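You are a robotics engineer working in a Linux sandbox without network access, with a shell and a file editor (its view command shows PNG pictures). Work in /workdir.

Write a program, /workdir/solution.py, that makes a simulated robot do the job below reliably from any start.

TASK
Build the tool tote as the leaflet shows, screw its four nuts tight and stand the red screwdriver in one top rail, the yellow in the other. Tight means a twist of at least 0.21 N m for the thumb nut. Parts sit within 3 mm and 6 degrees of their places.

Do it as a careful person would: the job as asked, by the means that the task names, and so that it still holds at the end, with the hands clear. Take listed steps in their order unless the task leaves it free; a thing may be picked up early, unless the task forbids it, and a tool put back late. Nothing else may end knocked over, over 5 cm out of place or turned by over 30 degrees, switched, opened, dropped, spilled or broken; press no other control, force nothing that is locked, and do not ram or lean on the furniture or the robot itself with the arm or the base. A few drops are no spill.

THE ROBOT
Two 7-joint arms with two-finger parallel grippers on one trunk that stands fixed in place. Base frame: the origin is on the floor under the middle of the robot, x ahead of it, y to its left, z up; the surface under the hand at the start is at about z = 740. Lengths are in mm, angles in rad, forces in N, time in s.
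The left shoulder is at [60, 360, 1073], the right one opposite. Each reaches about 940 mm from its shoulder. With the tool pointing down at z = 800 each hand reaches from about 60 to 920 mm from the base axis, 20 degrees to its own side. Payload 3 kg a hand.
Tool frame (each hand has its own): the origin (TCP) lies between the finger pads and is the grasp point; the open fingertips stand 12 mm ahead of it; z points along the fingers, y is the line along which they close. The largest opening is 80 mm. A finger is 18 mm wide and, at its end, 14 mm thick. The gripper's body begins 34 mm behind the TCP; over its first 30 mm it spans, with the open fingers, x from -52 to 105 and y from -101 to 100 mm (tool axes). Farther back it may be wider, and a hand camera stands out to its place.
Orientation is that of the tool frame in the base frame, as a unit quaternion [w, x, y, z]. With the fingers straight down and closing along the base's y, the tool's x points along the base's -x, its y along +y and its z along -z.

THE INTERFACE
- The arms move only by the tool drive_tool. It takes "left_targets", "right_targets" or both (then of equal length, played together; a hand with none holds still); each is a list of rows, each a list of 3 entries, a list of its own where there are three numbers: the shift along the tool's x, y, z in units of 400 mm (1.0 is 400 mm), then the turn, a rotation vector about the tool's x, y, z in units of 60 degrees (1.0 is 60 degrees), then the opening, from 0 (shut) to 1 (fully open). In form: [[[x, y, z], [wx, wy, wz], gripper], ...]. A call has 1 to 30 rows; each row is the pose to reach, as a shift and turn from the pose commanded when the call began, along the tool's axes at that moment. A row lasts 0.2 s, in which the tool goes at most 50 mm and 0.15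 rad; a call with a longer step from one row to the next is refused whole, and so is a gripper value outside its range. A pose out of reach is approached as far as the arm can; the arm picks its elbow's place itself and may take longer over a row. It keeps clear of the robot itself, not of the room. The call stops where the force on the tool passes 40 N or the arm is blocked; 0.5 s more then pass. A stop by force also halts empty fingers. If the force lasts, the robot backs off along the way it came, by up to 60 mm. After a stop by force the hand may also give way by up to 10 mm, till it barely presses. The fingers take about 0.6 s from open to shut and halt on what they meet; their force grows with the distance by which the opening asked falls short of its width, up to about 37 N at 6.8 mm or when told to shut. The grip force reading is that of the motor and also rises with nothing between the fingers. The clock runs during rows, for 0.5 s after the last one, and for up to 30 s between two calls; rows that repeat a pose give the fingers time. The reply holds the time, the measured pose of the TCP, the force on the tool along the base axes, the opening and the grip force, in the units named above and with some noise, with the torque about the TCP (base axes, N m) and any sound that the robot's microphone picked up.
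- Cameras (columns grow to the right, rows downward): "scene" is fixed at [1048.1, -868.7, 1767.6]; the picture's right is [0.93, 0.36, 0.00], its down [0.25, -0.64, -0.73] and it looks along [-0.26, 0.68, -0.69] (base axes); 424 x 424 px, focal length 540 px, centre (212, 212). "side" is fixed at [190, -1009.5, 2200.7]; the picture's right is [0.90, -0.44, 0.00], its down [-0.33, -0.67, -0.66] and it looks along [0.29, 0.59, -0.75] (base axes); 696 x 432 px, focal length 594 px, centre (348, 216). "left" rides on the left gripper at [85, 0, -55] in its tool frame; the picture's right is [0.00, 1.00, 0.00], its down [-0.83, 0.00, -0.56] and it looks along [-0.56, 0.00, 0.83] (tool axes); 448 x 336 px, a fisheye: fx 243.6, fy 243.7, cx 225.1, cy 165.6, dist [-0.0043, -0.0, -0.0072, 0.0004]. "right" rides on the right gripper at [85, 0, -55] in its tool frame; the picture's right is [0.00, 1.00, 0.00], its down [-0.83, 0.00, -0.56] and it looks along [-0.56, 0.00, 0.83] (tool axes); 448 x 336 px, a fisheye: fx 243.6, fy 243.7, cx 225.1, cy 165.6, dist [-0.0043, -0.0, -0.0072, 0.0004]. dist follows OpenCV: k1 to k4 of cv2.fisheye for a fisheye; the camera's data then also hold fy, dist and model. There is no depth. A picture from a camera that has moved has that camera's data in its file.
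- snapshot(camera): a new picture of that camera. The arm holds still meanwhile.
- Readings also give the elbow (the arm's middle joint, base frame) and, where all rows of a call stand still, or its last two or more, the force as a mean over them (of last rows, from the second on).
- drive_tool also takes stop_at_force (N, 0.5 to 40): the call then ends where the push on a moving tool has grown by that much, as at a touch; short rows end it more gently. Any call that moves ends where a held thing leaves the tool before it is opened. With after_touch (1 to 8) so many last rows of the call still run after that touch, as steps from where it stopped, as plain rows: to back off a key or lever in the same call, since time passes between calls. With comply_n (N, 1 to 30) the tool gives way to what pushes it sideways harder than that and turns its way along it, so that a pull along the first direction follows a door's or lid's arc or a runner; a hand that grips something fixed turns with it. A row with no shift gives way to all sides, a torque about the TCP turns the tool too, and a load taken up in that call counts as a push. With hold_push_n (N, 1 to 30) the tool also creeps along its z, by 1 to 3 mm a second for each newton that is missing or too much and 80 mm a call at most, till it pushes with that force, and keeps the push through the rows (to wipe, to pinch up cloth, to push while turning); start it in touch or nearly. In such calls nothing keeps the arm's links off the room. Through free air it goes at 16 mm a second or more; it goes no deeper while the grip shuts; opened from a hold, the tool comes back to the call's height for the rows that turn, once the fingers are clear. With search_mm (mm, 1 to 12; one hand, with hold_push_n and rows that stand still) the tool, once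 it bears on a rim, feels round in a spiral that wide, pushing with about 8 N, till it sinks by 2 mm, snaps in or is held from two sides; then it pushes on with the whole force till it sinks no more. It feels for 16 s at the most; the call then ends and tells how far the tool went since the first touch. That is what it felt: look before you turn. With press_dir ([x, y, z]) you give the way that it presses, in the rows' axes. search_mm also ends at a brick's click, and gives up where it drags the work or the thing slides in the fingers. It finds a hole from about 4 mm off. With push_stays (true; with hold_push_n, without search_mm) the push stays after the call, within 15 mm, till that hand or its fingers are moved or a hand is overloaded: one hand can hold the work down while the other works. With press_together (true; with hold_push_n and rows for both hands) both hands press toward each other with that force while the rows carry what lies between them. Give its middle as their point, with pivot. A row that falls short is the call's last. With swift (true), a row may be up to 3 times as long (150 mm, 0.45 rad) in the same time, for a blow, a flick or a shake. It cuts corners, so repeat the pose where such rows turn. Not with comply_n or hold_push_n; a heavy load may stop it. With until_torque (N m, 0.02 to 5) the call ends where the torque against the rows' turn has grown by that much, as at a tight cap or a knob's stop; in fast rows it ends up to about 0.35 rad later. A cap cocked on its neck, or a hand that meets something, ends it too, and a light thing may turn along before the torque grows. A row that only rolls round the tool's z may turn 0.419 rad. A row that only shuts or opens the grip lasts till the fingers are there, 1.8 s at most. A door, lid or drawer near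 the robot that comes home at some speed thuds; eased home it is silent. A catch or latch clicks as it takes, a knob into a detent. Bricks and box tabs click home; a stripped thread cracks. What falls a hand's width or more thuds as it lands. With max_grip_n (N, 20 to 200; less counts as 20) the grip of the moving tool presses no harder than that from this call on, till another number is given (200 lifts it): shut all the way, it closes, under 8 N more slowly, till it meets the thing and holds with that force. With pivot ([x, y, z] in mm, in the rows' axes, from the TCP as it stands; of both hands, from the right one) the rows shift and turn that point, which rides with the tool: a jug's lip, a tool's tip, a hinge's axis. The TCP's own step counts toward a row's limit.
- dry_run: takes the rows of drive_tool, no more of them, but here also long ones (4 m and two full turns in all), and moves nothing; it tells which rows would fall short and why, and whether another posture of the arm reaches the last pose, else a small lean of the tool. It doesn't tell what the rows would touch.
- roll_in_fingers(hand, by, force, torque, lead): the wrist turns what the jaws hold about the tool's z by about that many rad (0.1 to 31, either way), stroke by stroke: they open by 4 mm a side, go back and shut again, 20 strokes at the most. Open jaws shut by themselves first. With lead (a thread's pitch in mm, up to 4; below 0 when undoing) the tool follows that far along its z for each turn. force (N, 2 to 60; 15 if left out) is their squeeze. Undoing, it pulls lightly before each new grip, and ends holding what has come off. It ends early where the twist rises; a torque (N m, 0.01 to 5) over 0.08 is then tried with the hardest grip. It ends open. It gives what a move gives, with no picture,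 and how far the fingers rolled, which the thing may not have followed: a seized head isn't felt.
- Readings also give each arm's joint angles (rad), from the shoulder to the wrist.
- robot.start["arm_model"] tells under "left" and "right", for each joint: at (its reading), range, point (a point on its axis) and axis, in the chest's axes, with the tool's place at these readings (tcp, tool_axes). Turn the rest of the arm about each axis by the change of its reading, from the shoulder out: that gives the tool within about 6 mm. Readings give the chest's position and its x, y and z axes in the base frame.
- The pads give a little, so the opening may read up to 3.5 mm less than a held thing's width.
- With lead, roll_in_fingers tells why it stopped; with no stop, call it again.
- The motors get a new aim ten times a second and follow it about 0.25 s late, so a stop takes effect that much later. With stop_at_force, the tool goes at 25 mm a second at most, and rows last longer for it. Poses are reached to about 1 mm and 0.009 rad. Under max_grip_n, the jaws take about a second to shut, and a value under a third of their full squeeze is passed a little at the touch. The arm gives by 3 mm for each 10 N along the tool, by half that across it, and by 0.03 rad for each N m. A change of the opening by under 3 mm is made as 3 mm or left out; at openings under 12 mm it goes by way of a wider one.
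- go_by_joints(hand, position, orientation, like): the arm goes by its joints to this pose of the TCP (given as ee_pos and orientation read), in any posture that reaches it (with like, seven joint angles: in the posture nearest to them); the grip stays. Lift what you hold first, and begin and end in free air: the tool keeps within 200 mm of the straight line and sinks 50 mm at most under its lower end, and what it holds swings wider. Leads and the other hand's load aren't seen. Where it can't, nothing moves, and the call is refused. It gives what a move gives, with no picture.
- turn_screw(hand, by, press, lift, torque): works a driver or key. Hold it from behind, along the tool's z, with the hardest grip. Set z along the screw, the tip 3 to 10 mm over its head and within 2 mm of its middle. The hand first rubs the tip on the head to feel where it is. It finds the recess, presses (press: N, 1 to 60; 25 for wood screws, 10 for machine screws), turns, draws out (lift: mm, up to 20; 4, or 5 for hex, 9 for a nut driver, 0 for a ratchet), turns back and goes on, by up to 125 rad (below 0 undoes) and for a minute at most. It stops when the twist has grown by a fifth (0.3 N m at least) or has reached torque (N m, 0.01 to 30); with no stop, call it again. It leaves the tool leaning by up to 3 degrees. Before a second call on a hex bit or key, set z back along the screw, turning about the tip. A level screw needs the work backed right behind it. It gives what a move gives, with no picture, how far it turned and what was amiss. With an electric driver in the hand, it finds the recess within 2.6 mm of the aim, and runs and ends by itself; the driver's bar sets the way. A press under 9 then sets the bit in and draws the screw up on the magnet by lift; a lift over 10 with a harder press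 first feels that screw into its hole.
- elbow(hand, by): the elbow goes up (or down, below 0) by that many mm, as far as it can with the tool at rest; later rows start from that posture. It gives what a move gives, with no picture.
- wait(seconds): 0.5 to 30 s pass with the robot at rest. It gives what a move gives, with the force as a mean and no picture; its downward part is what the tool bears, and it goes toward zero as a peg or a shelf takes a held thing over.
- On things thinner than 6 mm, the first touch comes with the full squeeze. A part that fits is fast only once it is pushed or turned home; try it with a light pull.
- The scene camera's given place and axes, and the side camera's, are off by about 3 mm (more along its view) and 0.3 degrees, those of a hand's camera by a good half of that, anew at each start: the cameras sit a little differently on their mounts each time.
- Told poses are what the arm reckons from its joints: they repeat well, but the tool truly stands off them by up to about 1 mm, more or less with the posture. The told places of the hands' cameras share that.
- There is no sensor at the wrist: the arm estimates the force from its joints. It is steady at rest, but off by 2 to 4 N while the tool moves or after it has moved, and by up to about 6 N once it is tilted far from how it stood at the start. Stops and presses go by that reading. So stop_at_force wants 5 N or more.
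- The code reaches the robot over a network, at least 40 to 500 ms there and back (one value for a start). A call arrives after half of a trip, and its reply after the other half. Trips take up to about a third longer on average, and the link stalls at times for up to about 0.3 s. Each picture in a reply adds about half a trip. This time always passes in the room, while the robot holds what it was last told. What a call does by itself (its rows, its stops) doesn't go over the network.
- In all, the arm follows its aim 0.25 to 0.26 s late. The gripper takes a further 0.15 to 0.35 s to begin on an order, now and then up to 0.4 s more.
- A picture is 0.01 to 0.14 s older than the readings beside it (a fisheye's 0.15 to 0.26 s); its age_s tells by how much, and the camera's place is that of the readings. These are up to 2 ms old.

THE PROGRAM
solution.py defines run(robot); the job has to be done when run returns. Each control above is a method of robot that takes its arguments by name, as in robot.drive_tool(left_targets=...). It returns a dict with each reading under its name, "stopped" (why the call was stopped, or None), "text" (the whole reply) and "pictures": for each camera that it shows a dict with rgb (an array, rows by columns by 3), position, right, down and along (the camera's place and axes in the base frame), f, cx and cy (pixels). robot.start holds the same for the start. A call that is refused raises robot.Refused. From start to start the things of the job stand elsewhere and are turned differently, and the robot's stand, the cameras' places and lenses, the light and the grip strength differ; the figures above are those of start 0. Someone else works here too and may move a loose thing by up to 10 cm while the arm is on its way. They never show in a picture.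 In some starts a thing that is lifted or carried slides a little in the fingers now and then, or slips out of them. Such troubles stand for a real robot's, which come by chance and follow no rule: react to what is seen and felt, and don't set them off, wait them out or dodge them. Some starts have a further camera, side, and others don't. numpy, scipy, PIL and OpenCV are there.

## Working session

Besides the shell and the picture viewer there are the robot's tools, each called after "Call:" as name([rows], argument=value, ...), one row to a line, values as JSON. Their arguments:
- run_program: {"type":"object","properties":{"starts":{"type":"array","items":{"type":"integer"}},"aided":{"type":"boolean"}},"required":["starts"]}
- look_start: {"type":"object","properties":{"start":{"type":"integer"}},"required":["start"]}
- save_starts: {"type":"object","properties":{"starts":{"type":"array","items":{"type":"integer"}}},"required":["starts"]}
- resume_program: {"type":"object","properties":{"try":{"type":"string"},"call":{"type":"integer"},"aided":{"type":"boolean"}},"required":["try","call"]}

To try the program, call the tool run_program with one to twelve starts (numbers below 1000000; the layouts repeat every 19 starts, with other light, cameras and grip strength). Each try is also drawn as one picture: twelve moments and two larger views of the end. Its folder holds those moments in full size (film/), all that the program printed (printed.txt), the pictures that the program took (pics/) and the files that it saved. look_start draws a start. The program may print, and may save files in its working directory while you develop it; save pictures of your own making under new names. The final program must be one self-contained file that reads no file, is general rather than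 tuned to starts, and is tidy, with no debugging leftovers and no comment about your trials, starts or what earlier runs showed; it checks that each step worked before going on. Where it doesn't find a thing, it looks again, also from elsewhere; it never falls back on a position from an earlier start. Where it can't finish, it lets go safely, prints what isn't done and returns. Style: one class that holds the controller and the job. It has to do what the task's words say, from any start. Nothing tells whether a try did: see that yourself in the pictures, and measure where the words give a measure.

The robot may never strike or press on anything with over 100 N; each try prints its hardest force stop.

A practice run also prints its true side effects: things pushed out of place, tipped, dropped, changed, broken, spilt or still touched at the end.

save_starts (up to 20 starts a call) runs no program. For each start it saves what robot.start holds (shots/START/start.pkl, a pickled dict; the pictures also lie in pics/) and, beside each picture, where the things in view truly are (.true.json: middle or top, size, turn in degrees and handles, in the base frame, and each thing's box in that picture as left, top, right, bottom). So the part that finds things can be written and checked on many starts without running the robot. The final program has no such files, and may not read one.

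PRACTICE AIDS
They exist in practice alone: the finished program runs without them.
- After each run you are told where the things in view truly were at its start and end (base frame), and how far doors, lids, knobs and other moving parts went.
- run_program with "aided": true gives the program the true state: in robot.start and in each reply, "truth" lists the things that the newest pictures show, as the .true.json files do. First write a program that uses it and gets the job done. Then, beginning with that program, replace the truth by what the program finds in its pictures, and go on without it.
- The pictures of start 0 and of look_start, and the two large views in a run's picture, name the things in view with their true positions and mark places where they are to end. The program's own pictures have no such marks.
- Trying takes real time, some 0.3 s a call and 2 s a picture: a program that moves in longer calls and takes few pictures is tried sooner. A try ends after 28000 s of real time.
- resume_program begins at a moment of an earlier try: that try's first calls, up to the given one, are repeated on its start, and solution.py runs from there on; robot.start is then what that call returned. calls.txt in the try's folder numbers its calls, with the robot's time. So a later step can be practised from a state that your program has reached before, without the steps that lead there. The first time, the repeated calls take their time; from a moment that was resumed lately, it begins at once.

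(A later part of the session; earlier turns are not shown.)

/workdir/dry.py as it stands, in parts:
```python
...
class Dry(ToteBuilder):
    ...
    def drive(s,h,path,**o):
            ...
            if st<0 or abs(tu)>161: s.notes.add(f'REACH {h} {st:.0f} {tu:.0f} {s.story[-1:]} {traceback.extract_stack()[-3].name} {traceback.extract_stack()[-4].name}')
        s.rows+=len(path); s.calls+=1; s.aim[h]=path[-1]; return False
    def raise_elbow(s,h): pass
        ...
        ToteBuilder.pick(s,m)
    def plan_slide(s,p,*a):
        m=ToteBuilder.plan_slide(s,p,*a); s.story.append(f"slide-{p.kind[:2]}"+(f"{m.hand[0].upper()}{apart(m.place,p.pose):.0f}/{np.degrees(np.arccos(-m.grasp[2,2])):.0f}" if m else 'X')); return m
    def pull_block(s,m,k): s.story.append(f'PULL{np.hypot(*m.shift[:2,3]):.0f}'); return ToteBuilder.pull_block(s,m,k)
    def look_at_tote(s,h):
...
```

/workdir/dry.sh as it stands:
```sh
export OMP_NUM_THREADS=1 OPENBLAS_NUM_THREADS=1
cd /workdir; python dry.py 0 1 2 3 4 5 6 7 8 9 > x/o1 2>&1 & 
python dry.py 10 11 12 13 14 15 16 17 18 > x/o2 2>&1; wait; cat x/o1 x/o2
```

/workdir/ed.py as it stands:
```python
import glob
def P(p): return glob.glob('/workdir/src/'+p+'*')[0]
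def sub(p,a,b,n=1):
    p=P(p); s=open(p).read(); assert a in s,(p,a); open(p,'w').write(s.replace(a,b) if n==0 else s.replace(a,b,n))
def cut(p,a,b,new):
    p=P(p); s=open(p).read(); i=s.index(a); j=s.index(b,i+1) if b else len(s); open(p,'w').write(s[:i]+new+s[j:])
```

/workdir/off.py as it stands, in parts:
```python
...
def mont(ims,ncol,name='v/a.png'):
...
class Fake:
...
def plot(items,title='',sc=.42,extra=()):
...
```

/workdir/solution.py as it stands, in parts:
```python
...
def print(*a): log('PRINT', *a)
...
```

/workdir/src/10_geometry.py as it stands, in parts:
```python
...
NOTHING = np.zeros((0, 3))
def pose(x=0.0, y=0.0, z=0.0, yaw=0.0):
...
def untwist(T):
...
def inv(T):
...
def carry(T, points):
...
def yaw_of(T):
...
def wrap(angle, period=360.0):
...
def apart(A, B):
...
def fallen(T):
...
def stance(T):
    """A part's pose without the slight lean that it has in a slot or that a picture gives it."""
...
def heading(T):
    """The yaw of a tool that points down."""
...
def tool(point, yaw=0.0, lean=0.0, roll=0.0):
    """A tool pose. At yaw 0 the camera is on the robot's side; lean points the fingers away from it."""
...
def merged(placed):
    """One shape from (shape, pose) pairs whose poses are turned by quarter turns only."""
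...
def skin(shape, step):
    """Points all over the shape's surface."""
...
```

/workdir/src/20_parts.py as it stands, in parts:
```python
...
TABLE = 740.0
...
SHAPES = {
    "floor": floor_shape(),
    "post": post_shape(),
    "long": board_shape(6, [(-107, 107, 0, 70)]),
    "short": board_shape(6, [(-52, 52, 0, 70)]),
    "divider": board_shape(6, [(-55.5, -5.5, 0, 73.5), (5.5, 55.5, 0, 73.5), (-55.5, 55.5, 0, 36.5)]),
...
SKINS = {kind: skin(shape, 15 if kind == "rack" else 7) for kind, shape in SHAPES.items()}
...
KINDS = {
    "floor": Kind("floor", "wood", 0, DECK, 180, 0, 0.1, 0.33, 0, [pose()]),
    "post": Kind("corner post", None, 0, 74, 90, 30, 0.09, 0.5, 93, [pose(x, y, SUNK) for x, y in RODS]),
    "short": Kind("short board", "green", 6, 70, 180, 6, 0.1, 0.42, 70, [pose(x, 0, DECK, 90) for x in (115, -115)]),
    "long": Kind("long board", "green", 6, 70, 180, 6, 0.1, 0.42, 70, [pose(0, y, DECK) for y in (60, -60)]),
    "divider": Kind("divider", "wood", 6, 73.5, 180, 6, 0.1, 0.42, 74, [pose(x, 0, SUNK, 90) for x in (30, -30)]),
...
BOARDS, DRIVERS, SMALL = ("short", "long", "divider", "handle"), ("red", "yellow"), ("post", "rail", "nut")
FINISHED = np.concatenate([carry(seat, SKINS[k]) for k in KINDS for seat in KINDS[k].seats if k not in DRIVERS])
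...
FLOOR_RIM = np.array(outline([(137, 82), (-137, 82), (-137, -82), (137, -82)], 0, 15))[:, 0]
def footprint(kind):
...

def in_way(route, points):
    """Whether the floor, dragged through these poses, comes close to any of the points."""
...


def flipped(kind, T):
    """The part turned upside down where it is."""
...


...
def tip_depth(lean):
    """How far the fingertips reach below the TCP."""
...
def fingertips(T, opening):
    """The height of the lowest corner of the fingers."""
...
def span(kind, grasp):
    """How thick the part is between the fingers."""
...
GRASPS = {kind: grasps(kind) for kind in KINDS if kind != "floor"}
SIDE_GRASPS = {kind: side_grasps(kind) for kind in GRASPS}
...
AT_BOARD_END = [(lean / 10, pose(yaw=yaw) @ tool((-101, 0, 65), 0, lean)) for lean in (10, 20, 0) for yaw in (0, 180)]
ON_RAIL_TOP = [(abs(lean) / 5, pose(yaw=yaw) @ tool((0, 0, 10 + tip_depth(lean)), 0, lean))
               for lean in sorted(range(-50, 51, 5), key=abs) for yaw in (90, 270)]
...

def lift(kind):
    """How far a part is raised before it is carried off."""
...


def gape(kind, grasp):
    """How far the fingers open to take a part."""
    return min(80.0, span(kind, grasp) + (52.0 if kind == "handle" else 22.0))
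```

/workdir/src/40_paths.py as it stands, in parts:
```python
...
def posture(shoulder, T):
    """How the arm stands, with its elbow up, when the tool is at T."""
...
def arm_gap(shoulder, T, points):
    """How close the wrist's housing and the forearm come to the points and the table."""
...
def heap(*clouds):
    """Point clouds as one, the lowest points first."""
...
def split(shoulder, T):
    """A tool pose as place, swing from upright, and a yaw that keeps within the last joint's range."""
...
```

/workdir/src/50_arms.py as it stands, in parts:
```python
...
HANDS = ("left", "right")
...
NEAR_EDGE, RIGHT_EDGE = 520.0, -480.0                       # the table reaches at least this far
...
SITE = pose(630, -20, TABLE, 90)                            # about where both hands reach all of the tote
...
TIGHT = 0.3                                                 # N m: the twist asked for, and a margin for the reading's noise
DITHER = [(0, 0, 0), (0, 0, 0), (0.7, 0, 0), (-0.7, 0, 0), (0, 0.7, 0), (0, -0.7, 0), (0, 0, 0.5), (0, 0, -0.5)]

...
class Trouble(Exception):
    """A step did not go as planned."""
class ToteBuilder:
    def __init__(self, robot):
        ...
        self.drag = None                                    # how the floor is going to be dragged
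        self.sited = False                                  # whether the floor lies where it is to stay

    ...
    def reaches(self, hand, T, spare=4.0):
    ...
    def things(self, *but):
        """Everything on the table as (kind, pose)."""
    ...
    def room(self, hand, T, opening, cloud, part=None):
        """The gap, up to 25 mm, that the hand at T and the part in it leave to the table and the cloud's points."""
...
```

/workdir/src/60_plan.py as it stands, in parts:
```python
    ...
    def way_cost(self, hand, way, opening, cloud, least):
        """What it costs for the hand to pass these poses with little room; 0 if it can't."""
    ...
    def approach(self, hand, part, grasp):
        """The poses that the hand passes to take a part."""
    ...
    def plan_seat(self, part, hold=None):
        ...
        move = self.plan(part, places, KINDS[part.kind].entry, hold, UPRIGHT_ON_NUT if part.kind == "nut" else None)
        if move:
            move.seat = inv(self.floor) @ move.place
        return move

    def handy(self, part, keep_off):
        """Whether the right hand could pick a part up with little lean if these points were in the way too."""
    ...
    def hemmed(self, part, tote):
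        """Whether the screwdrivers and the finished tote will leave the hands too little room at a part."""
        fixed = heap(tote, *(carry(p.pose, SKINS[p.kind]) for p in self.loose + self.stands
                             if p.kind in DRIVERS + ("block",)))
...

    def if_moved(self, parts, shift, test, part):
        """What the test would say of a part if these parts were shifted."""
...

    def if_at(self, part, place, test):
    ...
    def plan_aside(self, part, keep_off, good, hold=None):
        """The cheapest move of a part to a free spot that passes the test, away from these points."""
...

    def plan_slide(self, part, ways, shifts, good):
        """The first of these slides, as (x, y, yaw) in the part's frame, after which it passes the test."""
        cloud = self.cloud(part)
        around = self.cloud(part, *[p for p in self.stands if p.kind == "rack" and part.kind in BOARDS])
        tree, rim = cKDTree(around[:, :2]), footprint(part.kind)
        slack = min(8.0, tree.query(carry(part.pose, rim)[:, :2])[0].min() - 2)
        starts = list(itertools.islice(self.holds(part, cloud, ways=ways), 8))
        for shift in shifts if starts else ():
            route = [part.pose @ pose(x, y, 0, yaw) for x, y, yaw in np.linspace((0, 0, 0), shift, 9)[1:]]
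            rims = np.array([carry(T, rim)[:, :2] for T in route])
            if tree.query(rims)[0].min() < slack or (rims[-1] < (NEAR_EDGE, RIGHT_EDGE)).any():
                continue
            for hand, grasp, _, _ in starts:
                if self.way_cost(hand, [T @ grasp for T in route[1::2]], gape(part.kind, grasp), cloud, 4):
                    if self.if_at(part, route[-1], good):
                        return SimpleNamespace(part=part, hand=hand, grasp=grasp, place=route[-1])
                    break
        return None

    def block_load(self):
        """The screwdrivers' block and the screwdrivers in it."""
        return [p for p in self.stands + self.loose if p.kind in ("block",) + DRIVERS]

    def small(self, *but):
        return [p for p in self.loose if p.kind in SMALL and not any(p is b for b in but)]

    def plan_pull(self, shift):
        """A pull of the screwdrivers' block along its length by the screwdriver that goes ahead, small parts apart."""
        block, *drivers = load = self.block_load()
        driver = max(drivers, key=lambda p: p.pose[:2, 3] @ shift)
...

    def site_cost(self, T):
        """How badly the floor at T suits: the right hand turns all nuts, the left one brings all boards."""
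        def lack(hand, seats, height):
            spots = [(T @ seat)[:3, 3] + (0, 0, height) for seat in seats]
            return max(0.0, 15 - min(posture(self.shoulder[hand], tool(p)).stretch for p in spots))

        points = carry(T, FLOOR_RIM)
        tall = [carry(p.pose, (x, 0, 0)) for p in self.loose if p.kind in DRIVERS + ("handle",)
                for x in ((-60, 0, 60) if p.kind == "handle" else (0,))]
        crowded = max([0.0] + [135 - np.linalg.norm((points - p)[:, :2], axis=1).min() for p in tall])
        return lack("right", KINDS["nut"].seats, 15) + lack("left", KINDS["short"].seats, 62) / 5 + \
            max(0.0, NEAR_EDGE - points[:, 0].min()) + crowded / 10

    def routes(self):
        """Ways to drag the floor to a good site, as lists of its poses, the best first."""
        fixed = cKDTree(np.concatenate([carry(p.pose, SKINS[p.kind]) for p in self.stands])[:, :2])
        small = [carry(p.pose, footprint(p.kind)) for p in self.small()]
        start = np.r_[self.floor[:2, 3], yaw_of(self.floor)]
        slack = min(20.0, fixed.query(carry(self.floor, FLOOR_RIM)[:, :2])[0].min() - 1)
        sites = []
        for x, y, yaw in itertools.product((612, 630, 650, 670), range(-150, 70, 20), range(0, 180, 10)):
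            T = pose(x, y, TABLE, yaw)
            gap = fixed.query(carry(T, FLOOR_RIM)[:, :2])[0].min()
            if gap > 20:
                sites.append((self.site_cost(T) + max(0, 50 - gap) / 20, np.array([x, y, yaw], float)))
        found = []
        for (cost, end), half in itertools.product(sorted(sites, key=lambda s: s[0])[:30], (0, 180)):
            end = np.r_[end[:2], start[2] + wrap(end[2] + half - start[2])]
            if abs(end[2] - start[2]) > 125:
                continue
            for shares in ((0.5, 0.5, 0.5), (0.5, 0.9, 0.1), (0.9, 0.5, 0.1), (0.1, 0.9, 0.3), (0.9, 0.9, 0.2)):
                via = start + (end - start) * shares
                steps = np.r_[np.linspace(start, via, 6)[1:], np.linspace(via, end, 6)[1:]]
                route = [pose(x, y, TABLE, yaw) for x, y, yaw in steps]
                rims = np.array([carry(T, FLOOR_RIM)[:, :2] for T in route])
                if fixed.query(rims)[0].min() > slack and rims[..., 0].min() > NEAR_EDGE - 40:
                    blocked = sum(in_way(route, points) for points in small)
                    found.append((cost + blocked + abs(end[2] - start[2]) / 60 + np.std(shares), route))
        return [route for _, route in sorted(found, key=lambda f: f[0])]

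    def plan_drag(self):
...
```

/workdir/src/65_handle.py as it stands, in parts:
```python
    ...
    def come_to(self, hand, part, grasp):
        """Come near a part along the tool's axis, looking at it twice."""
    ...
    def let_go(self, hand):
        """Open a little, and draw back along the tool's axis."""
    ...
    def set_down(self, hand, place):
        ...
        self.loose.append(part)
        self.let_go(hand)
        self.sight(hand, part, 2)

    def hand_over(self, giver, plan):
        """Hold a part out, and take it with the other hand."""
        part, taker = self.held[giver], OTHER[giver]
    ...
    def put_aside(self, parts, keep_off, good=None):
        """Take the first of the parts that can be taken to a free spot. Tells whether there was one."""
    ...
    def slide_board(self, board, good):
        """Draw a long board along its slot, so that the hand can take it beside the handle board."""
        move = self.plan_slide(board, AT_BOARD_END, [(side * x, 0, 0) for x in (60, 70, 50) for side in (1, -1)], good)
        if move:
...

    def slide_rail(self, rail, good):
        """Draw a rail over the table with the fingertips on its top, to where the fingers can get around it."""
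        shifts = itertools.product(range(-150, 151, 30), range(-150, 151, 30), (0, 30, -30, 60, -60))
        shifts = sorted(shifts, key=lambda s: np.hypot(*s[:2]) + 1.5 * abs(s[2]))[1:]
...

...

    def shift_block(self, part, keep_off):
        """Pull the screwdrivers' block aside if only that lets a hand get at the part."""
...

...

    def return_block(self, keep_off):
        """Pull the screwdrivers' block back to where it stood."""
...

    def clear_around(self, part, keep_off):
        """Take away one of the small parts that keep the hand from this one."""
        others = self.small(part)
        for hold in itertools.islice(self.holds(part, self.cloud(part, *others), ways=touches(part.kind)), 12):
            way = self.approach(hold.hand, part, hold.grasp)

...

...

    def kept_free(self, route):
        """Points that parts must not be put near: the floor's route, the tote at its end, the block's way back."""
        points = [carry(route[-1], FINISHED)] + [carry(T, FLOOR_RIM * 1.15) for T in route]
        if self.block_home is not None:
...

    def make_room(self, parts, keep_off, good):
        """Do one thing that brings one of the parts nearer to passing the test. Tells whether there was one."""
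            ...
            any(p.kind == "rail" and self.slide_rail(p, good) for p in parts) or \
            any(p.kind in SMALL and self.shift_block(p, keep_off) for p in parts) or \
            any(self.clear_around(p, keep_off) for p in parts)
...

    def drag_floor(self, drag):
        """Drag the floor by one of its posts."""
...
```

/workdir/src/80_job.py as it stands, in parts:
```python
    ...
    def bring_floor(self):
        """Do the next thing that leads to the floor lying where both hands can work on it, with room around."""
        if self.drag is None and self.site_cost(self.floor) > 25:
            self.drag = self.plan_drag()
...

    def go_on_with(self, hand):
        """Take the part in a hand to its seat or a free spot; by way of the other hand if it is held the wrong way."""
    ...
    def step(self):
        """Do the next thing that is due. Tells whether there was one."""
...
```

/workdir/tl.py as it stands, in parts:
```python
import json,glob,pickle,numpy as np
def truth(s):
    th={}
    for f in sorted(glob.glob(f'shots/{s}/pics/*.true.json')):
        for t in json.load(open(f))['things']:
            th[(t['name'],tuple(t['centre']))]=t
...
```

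View /workdir/v/a.png

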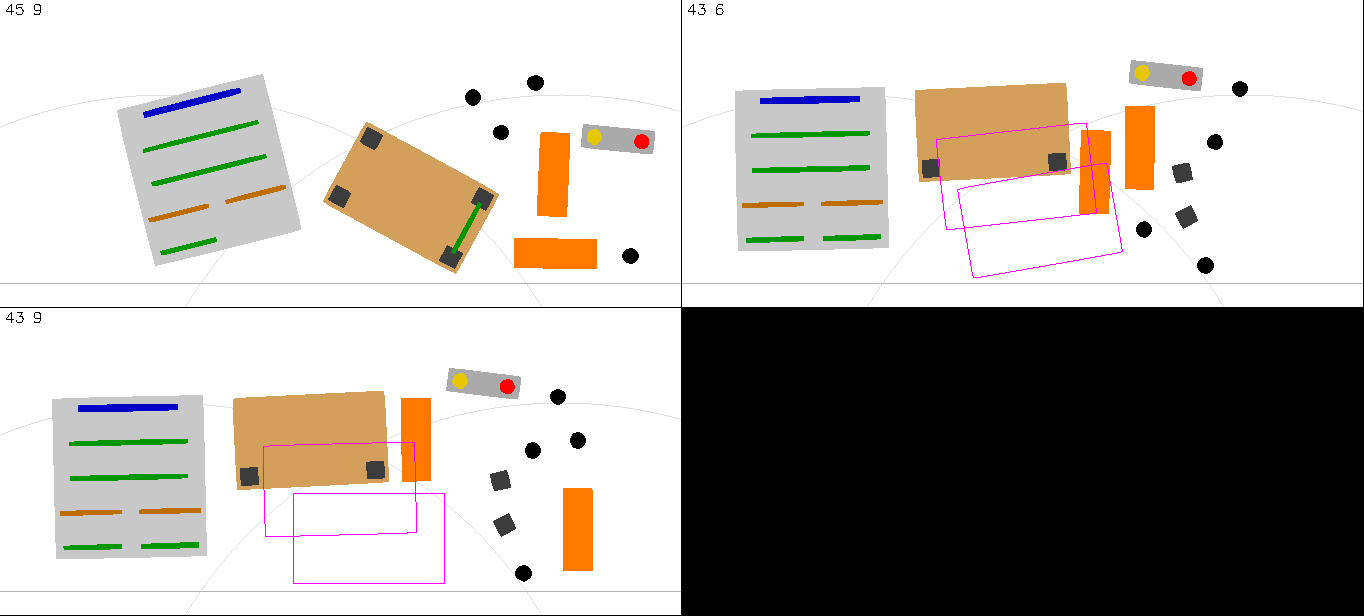

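```bash
cd /workdir && cp -r src x/src_c6 && cat > t.py <<'E'
from ed import *
cut('20','def in_way(','def flipped(','''def intrusion(route, points):
    """How far the points come into a margin round the floor while it is dragged through these poses."""
    return max(0.0, *(((137 + 22, 82 + 22) - np.abs(carry(inv(T), points)[:, :2])).min(1).max() for T in route))


''')
cut('20','ON_RAIL_TOP =','def lift(','''ON_RAIL_TOP = sorted([(abs(lean) / 5 + abs(x) / 45, pose(x, 0, 0, yaw) @ tool((0, 0, 10 + tip_depth(lean)), 0, lean))
                      for lean in range(-50, 51, 5) for x in (0, 45, -45) for yaw in range(0, 360, 20)], key=lambda w: w[0])


def touches(part):
    """All the ways in which a hand can move a part."""
    more = SIDE_GRASPS[part.kind] if fallen(part.pose) else ON_RAIL_TOP if part.kind == "rail" else []
    return sorted(GRASPS[part.kind] + more, key=lambda way: way[0])


''')
cut('20','def gape(',None,'''def gape(kind, grasp):
    """How far the fingers open to take a part, or to stand on it."""
    if kind == "rail" and fingertips(grasp, 0) > KINDS[kind].level - 1:
        return 16.0
    return min(80.0, span(kind, grasp) + (52.0 if kind == "handle" else 22.0))


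''')
cut('60','    def plan_slide(','    def block_load(','''    def plan_slide(self, part, ways, shifts, good):
        """The first of these slides, as (x, y) in the part's frame, after which it passes the test."""
        cloud = self.cloud(part)
        around = self.cloud(part, *[p for p in self.stands if p.kind == "rack" and part.kind in BOARDS])
        tree, rim = cKDTree(around[:, :2]), footprint(part.kind)
        slack = min(8.0, tree.query(carry(part.pose, rim)[:, :2])[0].min() - 2)
        starts = list(itertools.islice(self.holds(part, cloud, ways=ways), 60))
        starts = sorted(starts, key=lambda hold: hold.cost + hold.cramp)[:12]
        for shift in shifts if starts else ():
            route = [part.pose @ pose(x, y) for x, y in np.linspace((0, 0), shift, 9)[1:]]
            rims = np.array([carry(T, rim)[:, :2] for T in route])
            if tree.query(rims)[0].min() < slack or (rims[-1] < (NEAR_EDGE, RIGHT_EDGE)).any():
                continue
            for hand, grasp, _, _ in starts:
                if self.way_cost(hand, [T @ grasp for T in route[::-2]], gape(part.kind, grasp), cloud, 4):
                    if self.if_at(part, route[-1], good):
                        return SimpleNamespace(part=part, hand=hand, grasp=grasp, place=route[-1])
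                    break
        return None

    def plan_rail_slide(self, rail, good):
        shifts = sorted(itertools.product(range(-150, 151, 25), repeat=2), key=lambda s: np.hypot(*s))[1:]
        return self.plan_slide(rail, ON_RAIL_TOP, shifts, good)

    def in_reach(self, part, *but):
        """Whether a hand could get at a part, were the other small parts and these things not there."""
        return any(hold.cramp < 2.2 for hold in self.holds(part, self.cloud(*self.small(), *but), ways=touches(part)))

''')
cut('60','    def site_cost(',None,'''    def site_cost(self, T):
        """How badly the floor at T suits: the right hand turns all nuts, the left one brings all boards."""
        def lack(hand, kind, height):
            spots = [(T @ seat)[:3, 3] + (0, 0, height) for seat in KINDS[kind].seats]
            return max(0.0, 15 - min(posture(self.shoulder[hand], tool(p)).stretch for p in spots))

        points = carry(T, FLOOR_RIM)
        tall = [carry(p.pose, (x, 0, 0)) for p in self.loose if p.kind in DRIVERS + ("handle",)
                for x in ((-60, 0, 60) if p.kind == "handle" else (0,))]
        crowded = max([0.0] + [135 - np.linalg.norm((points - p)[:, :2], axis=1).min() for p in tall])
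        return lack("right", "nut", 15) + lack("left", "short", 62) / 3 + lack("left", "long", 62) / 3 + \\
            max(0.0, NEAR_EDGE - points[:, 0].min()) + crowded / 10

    def shut_out(self, part):
        """A test of whether the floor and its posts, at some pose, would keep the hands from a part."""
        posts = merged([(SHAPES[k], seat) for k in ("floor", "post") for seat in KINDS[k].seats])
        points, cloud = skin(posts, 10), self.cloud(*self.small(), *self.block_load(), *self.built)
        holds = list(itertools.islice(self.holds(part, cloud, ways=touches(part)), 30))
        return lambda T: not any(self.way_cost(hand, self.approach(hand, part, grasp), gape(part.kind, grasp),
                                               heap(carry(T, points)), 10) for hand, grasp, _, _ in holds)

    def routes(self, stuck):
        """Ways to drag the floor to a good site, as lists of its poses, the best first. The stuck parts can't be moved yet."""
        fixed = cKDTree(np.concatenate([carry(p.pose, SKINS[p.kind]) for p in self.stands])[:, :2])
        small = [(carry(p.pose, footprint(p.kind)), any(p is s for s in stuck)) for p in self.small()]
        start = np.r_[self.floor[:2, 3], yaw_of(self.floor)]
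        slack = min(20.0, fixed.query(carry(self.floor, FLOOR_RIM)[:, :2])[0].min() - 1)
        sites = []
        for x, y, yaw in itertools.product((612, 630, 650, 670), range(-150, 70, 20), range(0, 180, 10)):
            T = pose(x, y, TABLE, yaw)
            gap = fixed.query(carry(T, FLOOR_RIM)[:, :2])[0].min()
            if gap > 20:
                margin = np.mean([self.site_cost(T @ pose(yaw=a)) for a in (-4, 4)])
                sites.append((margin + max(0, 50 - gap) / 20 + apart(T, SITE) / 100, T))
        tests = [self.shut_out(p) for p in stuck]
        sites = [(cost + 6 * sum(test(T) for test in tests), T) for cost, T in sorted(sites, key=lambda s: s[0])[:60]]
        found = []
        for (cost, T), half in itertools.product(sorted(sites, key=lambda s: s[0])[:30], (0, 180)):
            end = np.r_[T[:2, 3], start[2] + wrap(yaw_of(T) + half - start[2])]
            for shares in BENDS if abs(end[2] - start[2]) < 125 else ():
                via = start + (end - start) * shares
                steps = np.r_[np.linspace(start, via, 6)[1:], np.linspace(via, end, 6)[1:]]
                route = [pose(x, y, TABLE, yaw) for x, y, yaw in steps]
                rims = np.array([carry(P, FLOOR_RIM)[:, :2] for P in route])
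                if fixed.query(rims)[0].min() > slack and rims[..., 0].min() > NEAR_EDGE - 40:
                    blocked = sum(intrusion(route, points) / 3 if fast else intrusion(route, points) > 0
                                  for points, fast in small)
                    found.append((cost + blocked + abs(end[2] - start[2]) / 60 + np.std(shares), route))
        return [route for _, route in sorted(found, key=lambda f: f[0])]

    def plan_drag(self, stuck=()):
        """A route for the floor, and the post, hand and grasp to drag it by: if it can be, the post that leads."""
        cloud = heap(*(carry(p.pose, SKINS[p.kind]) for p in self.loose if p.kind in DRIVERS + BOARDS))
        for route in self.routes(stuck)[:40]:
            posts = sorted([p for p in self.built if p.kind == "post"],
                           key=lambda p: -apart(self.floor @ p.seat, route[-1] @ p.seat))
            for cost, group in itertools.groupby(GRASPS["post"], lambda way: way[0]):
                for post, (_, grasp), hand in itertools.product(posts, group if cost < 7 else (), HANDS[::-1]):
                    way = [self.floor @ post.seat @ grasp @ pose(z=-110)] + \\
                        [T @ post.seat @ grasp for T in [self.floor] + route]
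                    yaws = [split(self.shoulder[hand], T)[6] for T in way]
                    if np.abs(np.diff(yaws)).max() < 90 and self.way_cost(hand, way, 52, cloud, 10):
                        return SimpleNamespace(route=route, post=post, hand=hand, grasp=grasp, wary=bool(stuck))
        return None

''')
sub('50','DITHER =','''BENDS = [(0.5, 0.5, 0.5), (0.5, 0.9, 0.1), (0.9, 0.5, 0.1), (0.1, 0.9, 0.3), (0.9, 0.9, 0.2), (0.8, 0.0, 0.0)]
DITHER =''')
sub('65','[(side * x, 0, 0) for x','[(side * x, 0) for x')
cut('65','        shifts = itertools.product(range(-150','        if move:\n            hand = move.hand\n            self.come_to(hand, rail','        move = self.plan_rail_slide(rail, good)\n')
cut('65','    def shift_block(','    def return_block(','''    def shift_block(self, part, keep_off, good):
        """Pull the screwdrivers' block aside if only that lets a hand get at the part, or slide it."""
        load, test = self.block_load(), self.in_reach
        if test(part):
            test = (lambda p: self.plan_rail_slide(p, good)) if part.kind == "rail" else None
        for length, side in itertools.product((40, 70, 100, 130, 160), (1, -1)) if len(load) == 3 and test else ():
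            shift = load[0].pose[:2, 0] * side * length
            move = self.plan_pull(shift)
            if move and self.if_moved(load, pose(*shift), test, part) and self.pull_block(move, keep_off):
                return True
        return False

''')
sub('65','ways=touches(part.kind)','ways=touches(part)')
cut('65','            any(p.kind in SMALL and self.shift_block','    def drag_floor(','''            any(self.in_reach(p) and self.clear_around(p, keep_off) for p in parts) or \\
            any(p.kind in SMALL and self.shift_block(p, keep_off, good) for p in parts) or \\
            any(not self.in_reach(p) and self.clear_around(p, keep_off) for p in parts)

    def misplaced(self, part, route):
        """Whether a part lies on the floor's route, or would be out of reach once the tote stands at its end."""
        return len(route) > 1 and intrusion(route, carry(part.pose, SKINS[part.kind])) > 0 or \\
            self.hemmed(part, carry(route[-1], FINISHED))

    def clear_way(self, parts, route):
        """Do one thing toward getting these parts out of the way. Tells whether there was one."""
        keep_off = self.kept_free(route)
        if self.put_aside(parts, keep_off, lambda p: self.handy(p, keep_off) and not self.misplaced(p, route)):
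            return True
        stuck = [p for p in parts if not self.handy(p, NOTHING)]
        return self.make_room(parts, keep_off, lambda part: not self.misplaced(part, route) or
                              any(part is p for p in stuck) and self.handy(part, NOTHING))

''')
sub('65','''        self.let_go(hand)
        self.look_at_tote(hand)
''','''        self.let_go(hand)
        self.look_at_tote(hand)
        if any(intrusion(drag.route + [self.floor], carry(p.pose, SKINS[p.kind])) > 20 for p in self.small()):
            raise Trouble("the floor may have pushed a part along")
''')
cut('80','        if self.drag is None and self.site_cost','    def go_on_with(','''        if self.drag is None and self.site_cost(self.floor) > (8 if self.drags < 3 else 25):
            self.drag = self.plan_drag()
            if not self.drag and self.site_cost(self.floor) > 25:
                raise Trouble("the floor can't be brought within reach")
        route = self.drag.route if self.drag else [self.floor]
        parts = [p for p in self.small() if self.misplaced(p, route)]
        if self.clear_way(parts, route):
            return
        if parts and self.drag and not self.drag.wary:
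            self.drag = self.plan_drag(parts) or self.drag
            self.drag.wary = True
        elif self.block_home is not None:
            self.return_block(self.kept_free(route))
        elif self.drag:
            drag, self.drag, self.drags = self.drag, None, self.drags + 1
            self.drag_floor(drag)
        else:
            self.sited = True

''')
sub('50','''        self.sited = False ''','''        self.drags = 0                                      # how often it has been
        self.sited = False ''')
E
python t.py; sed -i 's/def plan_slide(s,p,\*a):/def slide_rail(s,p,g):\n        a=p.pose.copy(); m=ToteBuilder.slide_rail(s,p,g); s.story.append(f"slide-ra{s.busy[0].upper() if m else 0}{apart(a,p.pose):.0f}"); return m\n    def unused(s,p,*a):/' dry.py; sed -i "s/s.rows+=len(path); s.calls+=1;/s.busy=h; s.rows+=len(path); s.calls+=1;/; s/^    st=' '.join(b.story).*/    import re; st=re.sub(r'shL <\\\\d+> shL <\\\\d+> loL <\\\\d+> loL <\\\\d+> diL <\\\\d+> diL <\\\\d+> haL <\\\\d+>','..',' '.join(b.story))/" dry.py; sed -n 28,50p dry.py | cut -c1-200; (python dry.py 0 14 > x/o1 2>&1 &  python dry.py 9 4 > x/o2 2>&1; wait; cat x/o1 x/o2)
```

```text
    def pick(s,m):
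        lean=np.degrees(np.arccos(-m.grasp[2,2])); s.story.append(f"{m.part.kind[:2]}{m.hand[0].upper()}{'>' if getattr(m,'place',pose())[2,3]<741 else ''}"+(f'/{lean:.0f}' if lean>1 else '')+(f'${m.c
        ToteBuilder.pick(s,m)
    def slide_rail(s,p,g):
        a=p.pose.copy(); m=ToteBuilder.slide_rail(s,p,g); s.story.append(f"slide-ra{s.busy[0].upper() if m else 0}{apart(a,p.pose):.0f}"); return m
    def unused(s,p,*a):
        m=ToteBuilder.plan_slide(s,p,*a); s.story.append(f"slide-{p.kind[:2]}"+(f"{m.hand[0].upper()}{apart(m.place,p.pose):.0f}/{np.degrees(np.arccos(-m.grasp[2,2])):.0f}" if m else 'X')); return m
    def pull_block(s,m,k): s.story.append(f'PULL{np.hypot(*m.shift[:2,3]):.0f}'); return ToteBuilder.pull_block(s,m,k)
    def look_at_tote(s,h):
        ToteBuilder.look_at_tote(s,h); s.story.append(f'DRAG({s.floor[0,3]:.0f},{s.floor[1,3]:.0f},{yaw_of(s.floor):.0f}|{s.site_cost(s.floor):.0f})'); s.mid=s.things()
off.fit=lambda sh,T,*a,**k:(T,1,0)
def dry(n,w=None):
    b=Dry(Fake(start(n%19))); b.floor,b.loose,b.stands=w or pickle.load(open(f'x/w{n}.pkl','rb')); b.notes=set(); b.rows=b.calls=0; b.story=[]; b.mid=first=b.things(); t=time.time()
    try:
        for i in range(50):
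            if not b.step() or time.time()-t>70: break
    except Trouble as e: b.story.append('TROUBLE '+str(e)); b.mid=b.things()
    except Exception: b.story.append(traceback.format_exc()[-600:])
    import re; st=re.sub(r'shL <\d+> shL <\d+> loL <\d+> loL <\d+> diL <\d+> diL <\d+> haL <\d+>','..',' '.join(b.story))
    print(n,st,*list(b.notes)[:2],f'[{b.rows*.2+b.calls:.0f}s cpu {time.time()-t:.0f}]',flush=True)
    return plot(b.mid,str(n),extra=[i for i in first if i[0] in('floor','post','nut','rail')])
if __name__=='__main__':
    for n in map(int,sys.argv[1:]): cv2.imwrite(f'v/d{n}.png',dry(n))
0 poR poL poR/5 poL/10 slide-raR25 raR> slide-ra00 PULL40 slide-raR75 raR> PULL40 raR>$5 PULL40 nuR>/30$11 PULL40 PULL40 DRAG(650,10,110|4) .. raR raR$4 nuR [123] nuR [123] nuR [102] nuR>/10$5 nuR [54] reR <10> yeR <35> [990s cpu 26]
14 poL poR poR raR> DRAG(630,-30,90|0) poR PULL70 nuR>/25$9 PULL70 .. raR raR nuR [84] nuR [120] nuR>/10$5 nuR [120] TROUBLE a thumb nut can't be brought to its place [746s cpu 19]
9 poL poR raR> nuR> PULL100 poR>/45$13 nuR>/35$13 PULL100 DRAG(612,10,90|1) poR poR .. raR raR$6 nuR [123] nuR [123] nuR [81] nuL>/20$7 nuR [72] reR <15> yeR <15> [923s cpu 28]
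4 poR poR raR>$4 raR>$4 PULL40 nuR>/35$13 PULL40 DRAG(650,-50,-100|0) poR poR .. raR raR nuR [120] nuR [123] nuR [78] nuR [78] reR <5> yeR/10 <25> [825s cpu 21]
```

```bash
cd /workdir && cat > t.py <<'E'
from off import *
def why(b,part,ways,cloud,hand='right'):
    out=[]
    for cost,g in ways:
        T=stance(part.pose)@g; op=gape(part.kind,g)
        if T[2,2]>-0.5 or not b.reaches(hand,T,0): continue
        way=b.approach(hand,part,g)
        out.append((round(heading(T)),round(np.degrees(np.arccos(-T[2,2]))),[round(posture(b.shoulder[hand],P).stretch) for P in way],[round(b.room(hand,P,op,cloud)) for P in way],round(arm_gap(b.shoulder[hand],T,cloud))))
    return out
b=load(14); nut=[p for p in b.loose if p.kind=='nut' and p.pose[0,3]>930][0]
print(why(b,nut,GRASPS['nut'],NOTHING))
b.floor=pose(630,-30,TABLE,90)
for sh in (0,-40,-70,-100):
    L=b.block_load(); s=L[0].pose[:2,0]*sh
    r=b.if_moved(L,pose(*s),lambda p: why(b,p,GRASPS['nut'],b.cloud(*b.small())),nut)
    print(sh,sorted(r,key=lambda o:-min(o[3]))[:4], bool(sh and b.plan_pull(s)))
E
python t.py
```

```text
[(0, 35, [5, 39, 86, 11], [-10, 25, 25, 12], 68), (15, 35, [3, 36, 80, 9], [-10, 25, 25, 12], 67), (-15, 35, [2, 32, 74, 7], [-10, 25, 25, 11], 41), (0, 40, [9, 47, 99, 15], [-20, 14, 25, 2], 47), (15, 40, [8, 43, 93, 14], [-20, 14, 25, 2], 48), (30, 40, [2, 30, 73, 7], [-20, 14, 25, 2], 51), (-15, 40, [6, 38, 86, 12], [-20, 14, 25, 2], 15), (165, 35, [2, 32, 74, 7], [11, 25, 25, 11], 41), (180, 35, [5, 39, 86, 11], [25, 25, 25, 25], 68), (0, 45, [11, 51, 108, 18], [-30, 2, 25, -8], 27), (15, 45, [10, 49, 103, 16], [-30, 2, 25, -8], 29), (30, 45, [5, 37, 85, 9], [-30, 2, 25, -8], 39), (-30, 45, [2, 31, 75, 6], [-30, 2, 25, -8], -11), (-15, 45, [7, 45, 97, 13], [-30, 2, 25, -8], -12), (165, 40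, [6, 38, 86, 12], [10, 25, 25, 10], 15), (180, 40, [9, 47, 99, 15], [19, 25, 25, 25], 47), (0, 50, [11, 53, 114, 19], [-40, -11, 25, -18], 7), (15, 50, [11, 52, 111, 18], [-40, -11, 25, -18], 9), (30, 50, [7, 44, 95, 13], [-40, -11, 25, -18], 26), (-30, 50, [3, 37, 84, 9], [-40, -11, 25, -18], -28), (-15, 50, [10, 50, 106, 17], [-40, -11, 25, -18], -36), (0, 55, [9, 53, 115, 17], [-49, -23, 14, -27], -14), (15, 55, [10, 53, 115, 18], [-49, -23, 14, -27], -11), (30, 55, [10, 48, 102, 16], [-49, -23, 14, -27], 7), (-30, 55, [7, 42, 92, 13], [-50, -23, 14, -28], -50), (-15, 55, [11, 53, 112, 18], [-59, -34, 4, -37], -59), (150, 45, [2, 31, 75, 6], [-11, 18, 25, 7], -11), (165, 45, [7, 45, 97, 13], [-12, 19, 25, 10], -12), (180, 45, [11, 51, 108, 18], [13, 25, 25, 25], 27), (150, 50, [3, 37, 84, 9], [-28, 2, 25, -6], -28), (165, 50, [10, 50, 106, 17], [-36, -7, 25, -14], -36), (180, 50, [11, 53, 114, 19], [7, 25, 25, 25], 7), (150, 55, [7, 42, 92, 13], [-50, -23, 16, -28], -50), (165, 55, [11, 53, 112, 18], [-59, -34, 4, -37], -59), (180, 55, [9, 53, 115, 17], [-14, 11, 25, 8], -14)]
0 [(165, 35, [2, 32, 74, 7], [-4, 9, 8, -4], -4), (180, 35, [5, 39, 86, 11], [-4, -3, 22, -4], -4), (165, 40, [6, 38, 86, 12], [-4, 4, 0, -4], -4), (180, 40, [9, 47, 99, 15], [-4, -3, 8, -4], -4)] False
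-40 [(180, 35, [5, 39, 86, 11], [5, 5, 25, 4], 5), (180, 45, [11, 51, 108, 18], [3, 7, 4, 2], 3), (180, 40, [9, 47, 99, 15], [3, 5, 22, 1], 3), (165, 35, [2, 32, 74, 7], [0, 17, 25, 2], 0)] True
-70 [(180, 35, [5, 39, 86, 11], [25, 25, 25, 25], 30), (180, 40, [9, 47, 99, 15], [19, 25, 25, 25], 27), (180, 45, [11, 51, 108, 18], [13, 25, 20, 25], 14), (165, 35, [2, 32, 74, 7], [11, 25, 25, 11], 25)] True
-100 [(180, 35, [5, 39, 86, 11], [25, 25, 25, 25], 38), (180, 40, [9, 47, 99, 15], [19, 25, 25, 25], 40), (180, 45, [11, 51, 108, 18], [13, 25, 25, 25], 27), (165, 35, [2, 32, 74, 7], [11, 25, 25, 11], 37)] True
```

```bash
cd /workdir && cat > t.py <<'E'
from ed import *
cut('60','        fixed = heap(tote,','    def if_moved(','''        return not any(hold.cramp < 2.2 and hold.cost < 9 for hold in self.holds(part, heap(tote, self.block_at_home())))

    def block_at_home(self):
        """Points on the screwdrivers and their block, where it belongs."""
        load = self.block_load()
        back = pose() if self.block_home is None else self.block_home @ inv(load[0].pose)
        return heap(*(carry(back @ p.pose, SKINS[p.kind]) for p in load))

''')
cut('65','        points = [carry(route[-1], FINISHED)]','    def make_room(','''        return heap(carry(route[-1], FINISHED), self.block_at_home(), *(carry(T, FLOOR_RIM * 1.15) for T in route))

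''')
E
python t.py; sed -i "s/s.story.append(f'PULL{np.hypot(\*m.shift\[:2,3\]):.0f}')/s.story.append(f'PULL{m.shift[:2,3]@s.block_load()[0].pose[:2,0]:.0f}')/" dry.py; time ./dry.sh
```

```text
0 poR poL poR/5 poL/10 slide-raR25 raR> slide-ra00 PULL-40 slide-raR75 raR> PULL-40 raR>$5 PULL-40 nuR>/30$12 PULL80 DRAG(650,10,110|4) .. raR raR$4 nuR [123] nuR [123] nuR [102] nuR>/10$5 nuR [54] reR <10> yeR <35> [985s cpu 26]
1 poR poR poL raR>/15$7 nuR> DRAG(612,-30,90|0) poL>/35$9 poR nuR>/30$12 .. raR raR nuR [123] nuR [123] nuR>/5 nuR [84] nuR>/5 nuR [72] reR/30$8 <0> yeR/40$9 <30> [878s cpu 24]
2 poR poL poR> raR>$5 DRAG(630,-30,90|0) poR poR .. raR raR/10$8 nuR [120] nuR [120] nuR>/25$8 nuR [84] nuR>/15 nuR [69] reR/5 <15> yeR/10 <15> [815s cpu 20]
3 poR poR slide-raR25 raR> DRAG(630,-30,-90|0) poR poR/25$7 .. raR raR nuR [120] nuR [120] nuR [84] nuR [69] reR/10 <15> yeR/10 <0> [738s cpu 13]
4 poR poR raR>$4 raR>$4 PULL-40 nuR>/35$13 PULL40 DRAG(650,-50,-100|0) poR poR .. raR raR nuR [120] nuR [123] nuR [78] nuR [78] reR <5> yeR/10 <25> [825s cpu 18]
5 poR poL nuR> nuR> nuR> slide-raR125 raR> slide-raR25 slide-ra00 PULL-70 nuR>/10$4 slide-ra00 PULL-70 slide-ra00 PULL-40 slide-raR141 PULL110 TROUBLE the screwdrivers' block can't be put back [292s cpu 45]
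6 poL poR poR raR> raR> nuR> nuR> DRAG(612,-10,90|0) poR .. raR raR nuR [81] nuR [123] nuR [123] nuR [72] reR/5 <15> yeR/30$7 <30> [844s cpu 27]
7 poR poR raR> DRAG(612,-90,-90|0) poR poR/15$5 .. raR raR nuR [123] nuR [120] nuR>/10 nuR [87] nuR>/10 nuR [66] reR <15> yeR <15> [770s cpu 16]
8 poR poR poR/5 raR> nuR> nuR> DRAG(630,-30,90|0) poR/30$10 shL <0> shL <0> loL <15> loL <15> diL <0> diL <0> haL/5 <30> raR raR/5 nuR [120] nuR [120] nuR [84] nuR [69] reR/35$9 <0> yeR/40$9 <30> [776s cpu 15]
9 poL poR raR> nuR> PULL-100 nuR>/35$13 PULL100 DRAG(612,10,90|1) poR poR .. raR raR$6 nuR [123] nuR [123] nuR [81] nuL>/20$7 nuR [72] reR <15> yeR <15> [892s cpu 26]
10 poR poR/10 raR> raR>$5 nuR> DRAG(612,-10,90|0) poR poR shL <0> shL <0> loL <15> loL <15> diL <0> diL <0> haL/6$7 <30> raR raR nuR [123] nuR [123] nuR [81] nuL>/40$15 nuR [72] reR <15> yeR/10 <15> [846s cpu 29]
11 poR poR raR>/5$8 nuR>/20$8 DRAG(630,-30,90|0) poR poR .. raR raR nuR [120] nuR [84] nuR [120] nuR [69] reR <15> yeR/15 <15> [746s cpu 13]
12 poR poR/5 raR> DRAG(650,10,110|0) poR poR/15$5 .. raR raR nuR [123] nuR [123] nuR [102] nuR>/15$6 nuR [54] reR/20$5 <5> yeR/20$5 <35> [774s cpu 17]
13 poR poR DRAG(612,10,90|0) poR poR/20$6 .. raR raR nuR [123] nuR [123] nuR [81] nuR [72] reR/25$7 <0> yeR/20$5 <15> [705s cpu 13]
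14 poL poR poR raR> DRAG(630,-30,90|0) poR PULL-70 nuR>/35$12 PULL70 .. raR raR nuR [120] nuR [84] nuR [120] nuR>/10$5 nuR [69] reR <15> yeR <15> [859s cpu 14]
15 poR poR poR raR>/5$5 DRAG(630,-30,-90|0) poR/15$6 shL <0> shL <0> loL <15> loL <15> diL <0> diL <0> haL/5 <30> raR raR nuR [120] nuR [120] nuR [84] nuR [69] reR/25$6 <30> yeR/30$8 <0> [718s cpu 10]
16 poR poR raR> nuR>/40$14 DRAG(630,-10,90|0) poR poR .. raR raR nuR [123] nuR [123] nuR [84] nuR [72] reR/25$7 <0> yeR/30$7 <30> [781s cpu 14]
17 poR poR raR>$6 nuR> DRAG(650,-50,-100|0) poR poR/10$4 .. raR raR nuR [123] nuR [120] nuR [78] nuR [78] reR/10 <5> yeR/10 <25> [757s cpu 15]
18 poR poR poR> raR> nuR> nuR>/20$7 poR> DRAG(650,10,-70|0) poR poR shL <5> shL <5> loL <5> loL <5> diL <5> diL <5> haL/2 <10> raR raR nuR [102] nuR [123] nuR [54] nuR>/15$6 nuR [123] reR <35> yeR <10> [857s cpu 20]
real	3m49.266s
user	6m13.186s
sys	0m0.783s
```

```bash
cd /workdir && cat > steps.py <<'E'
from dry import *
def film(b,n=12,name='v/a.png'):
    b.notes=set(); b.rows=b.calls=0; b.story=[]; ims=[]
    for i in range(n):
        k=len(b.story)
        try: go=b.step()
        except Trouble as e: b.story.append('TROUBLE '+str(e)); go=False
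        ims.append(plot(b.things(),f'{i} '+' '.join(b.story[k:]),sc=.36,extra=[('floor',T) for T in (b.drag.route[4::5] if b.drag else [])]))
        if not go: break
    mont(ims,3,name); print(' '.join(b.story))
if __name__=='__main__':
    n=int(sys.argv[1]); b=Dry(Fake(start(n%19))); b.floor,b.loose,b.stands=pickle.load(open(f'x/w{n}.pkl','rb')); film(b,int(sys.argv[2]))
E
python steps.py 5 12
```

```text
poR poL nuR> nuR> nuR> slide-raR125 raR> slide-raR25 slide-ra00 PULL-70 nuR>/10$4 slide-ra00 PULL-70 slide-ra00 PULL-40 slide-raR141
```

View /workdir/v/a.png

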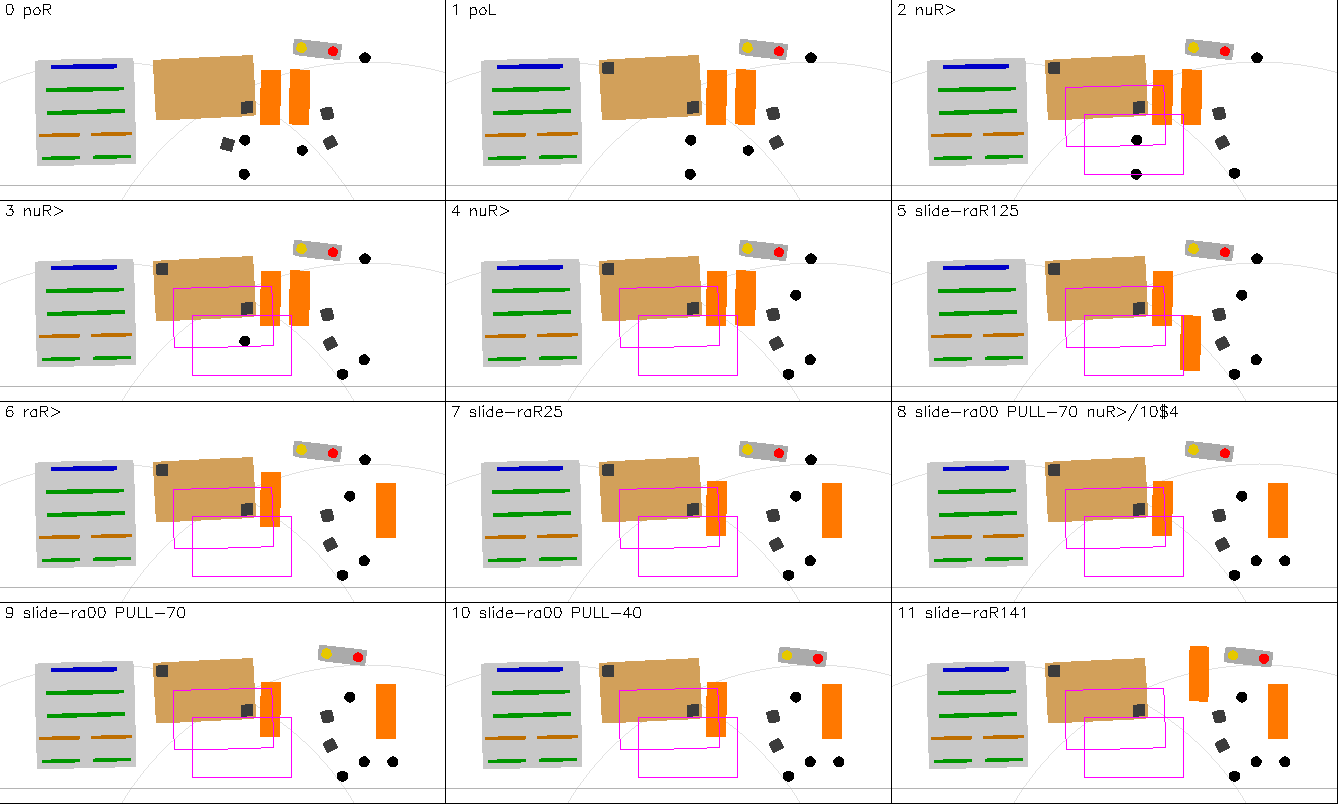

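```bash
cd /workdir && cat > t.py <<'E'
from steps import *
n=5; b=Dry(Fake(start(n%19))); b.floor,b.loose,b.stands=pickle.load(open(f'x/w{n}.pkl','rb')); film(b,8)
route=b.drag.route; ko=b.kept_free(route)
r=[p for p in b.small() if b.misplaced(p,route)][0]; print(r.kind,r.pose[:2,3])
print([(h.hand,round(heading(r.pose@h.grasp)),round(np.degrees(np.arccos(-h.grasp[2,2]))),h.grasp[0,3],round(h.cost,1),round(h.cramp,1)) for h in b.holds(r,b.cloud(r))][:10])
cnt=[0,0,0]
def good(p):
    cnt[0]+=1; a=b.handy(p,ko); cnt[1]+=a; c=a and not b.misplaced(p,route); cnt[2]+=c
    if c: print(untwist(p.pose)[[0,1,5]].round(),end='')
    return c
t=time.time(); print(b.plan_aside(r,ko,good),cnt,time.time()-t)
m=b.plan_aside(r,NOTHING,lambda p:b.handy(p,NOTHING)); print(m and (m.cost,untwist(m.place)))
E
python t.py
```

```text
poR poL nuR> nuR> nuR> slide-raR125 raR> slide-raR25
rail [736.3  -89.56]
[('left', -1, 0, np.float64(-60.0), 1.0, np.float64(2.2)), ('right', -1, 0, np.float64(-60.0), 1.0, np.float64(2.0)), ('left', -1, 10, np.float64(-45.0), 2.0, np.float64(2.5)), ('right', -1, 10, np.float64(-45.0), 2.0, np.float64(2.3)), ('left', -1, 5, np.float64(-60.0), 2.0, np.float64(1.6)), ('right', -1, 5, np.float64(-60.0), 2.0, np.float64(1.4)), ('left', 179, 0, np.float64(-60.0), 2.0, np.float64(2.2)), ('right', 179, 0, np.float64(-60.0), 2.0, np.float64(2.0)), ('left', -1, 15, np.float64(-45.0), 3.0, np.float64(2.2)), ('right', -1, 15, np.float64(-45.0), 3.0, np.float64(2.1))]
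None [0, 0, 0] 3.4282326698303223
(np.float64(4.734790338249498), array([ 730., -130.,  740.,    0.,    0.,    0.]))
```

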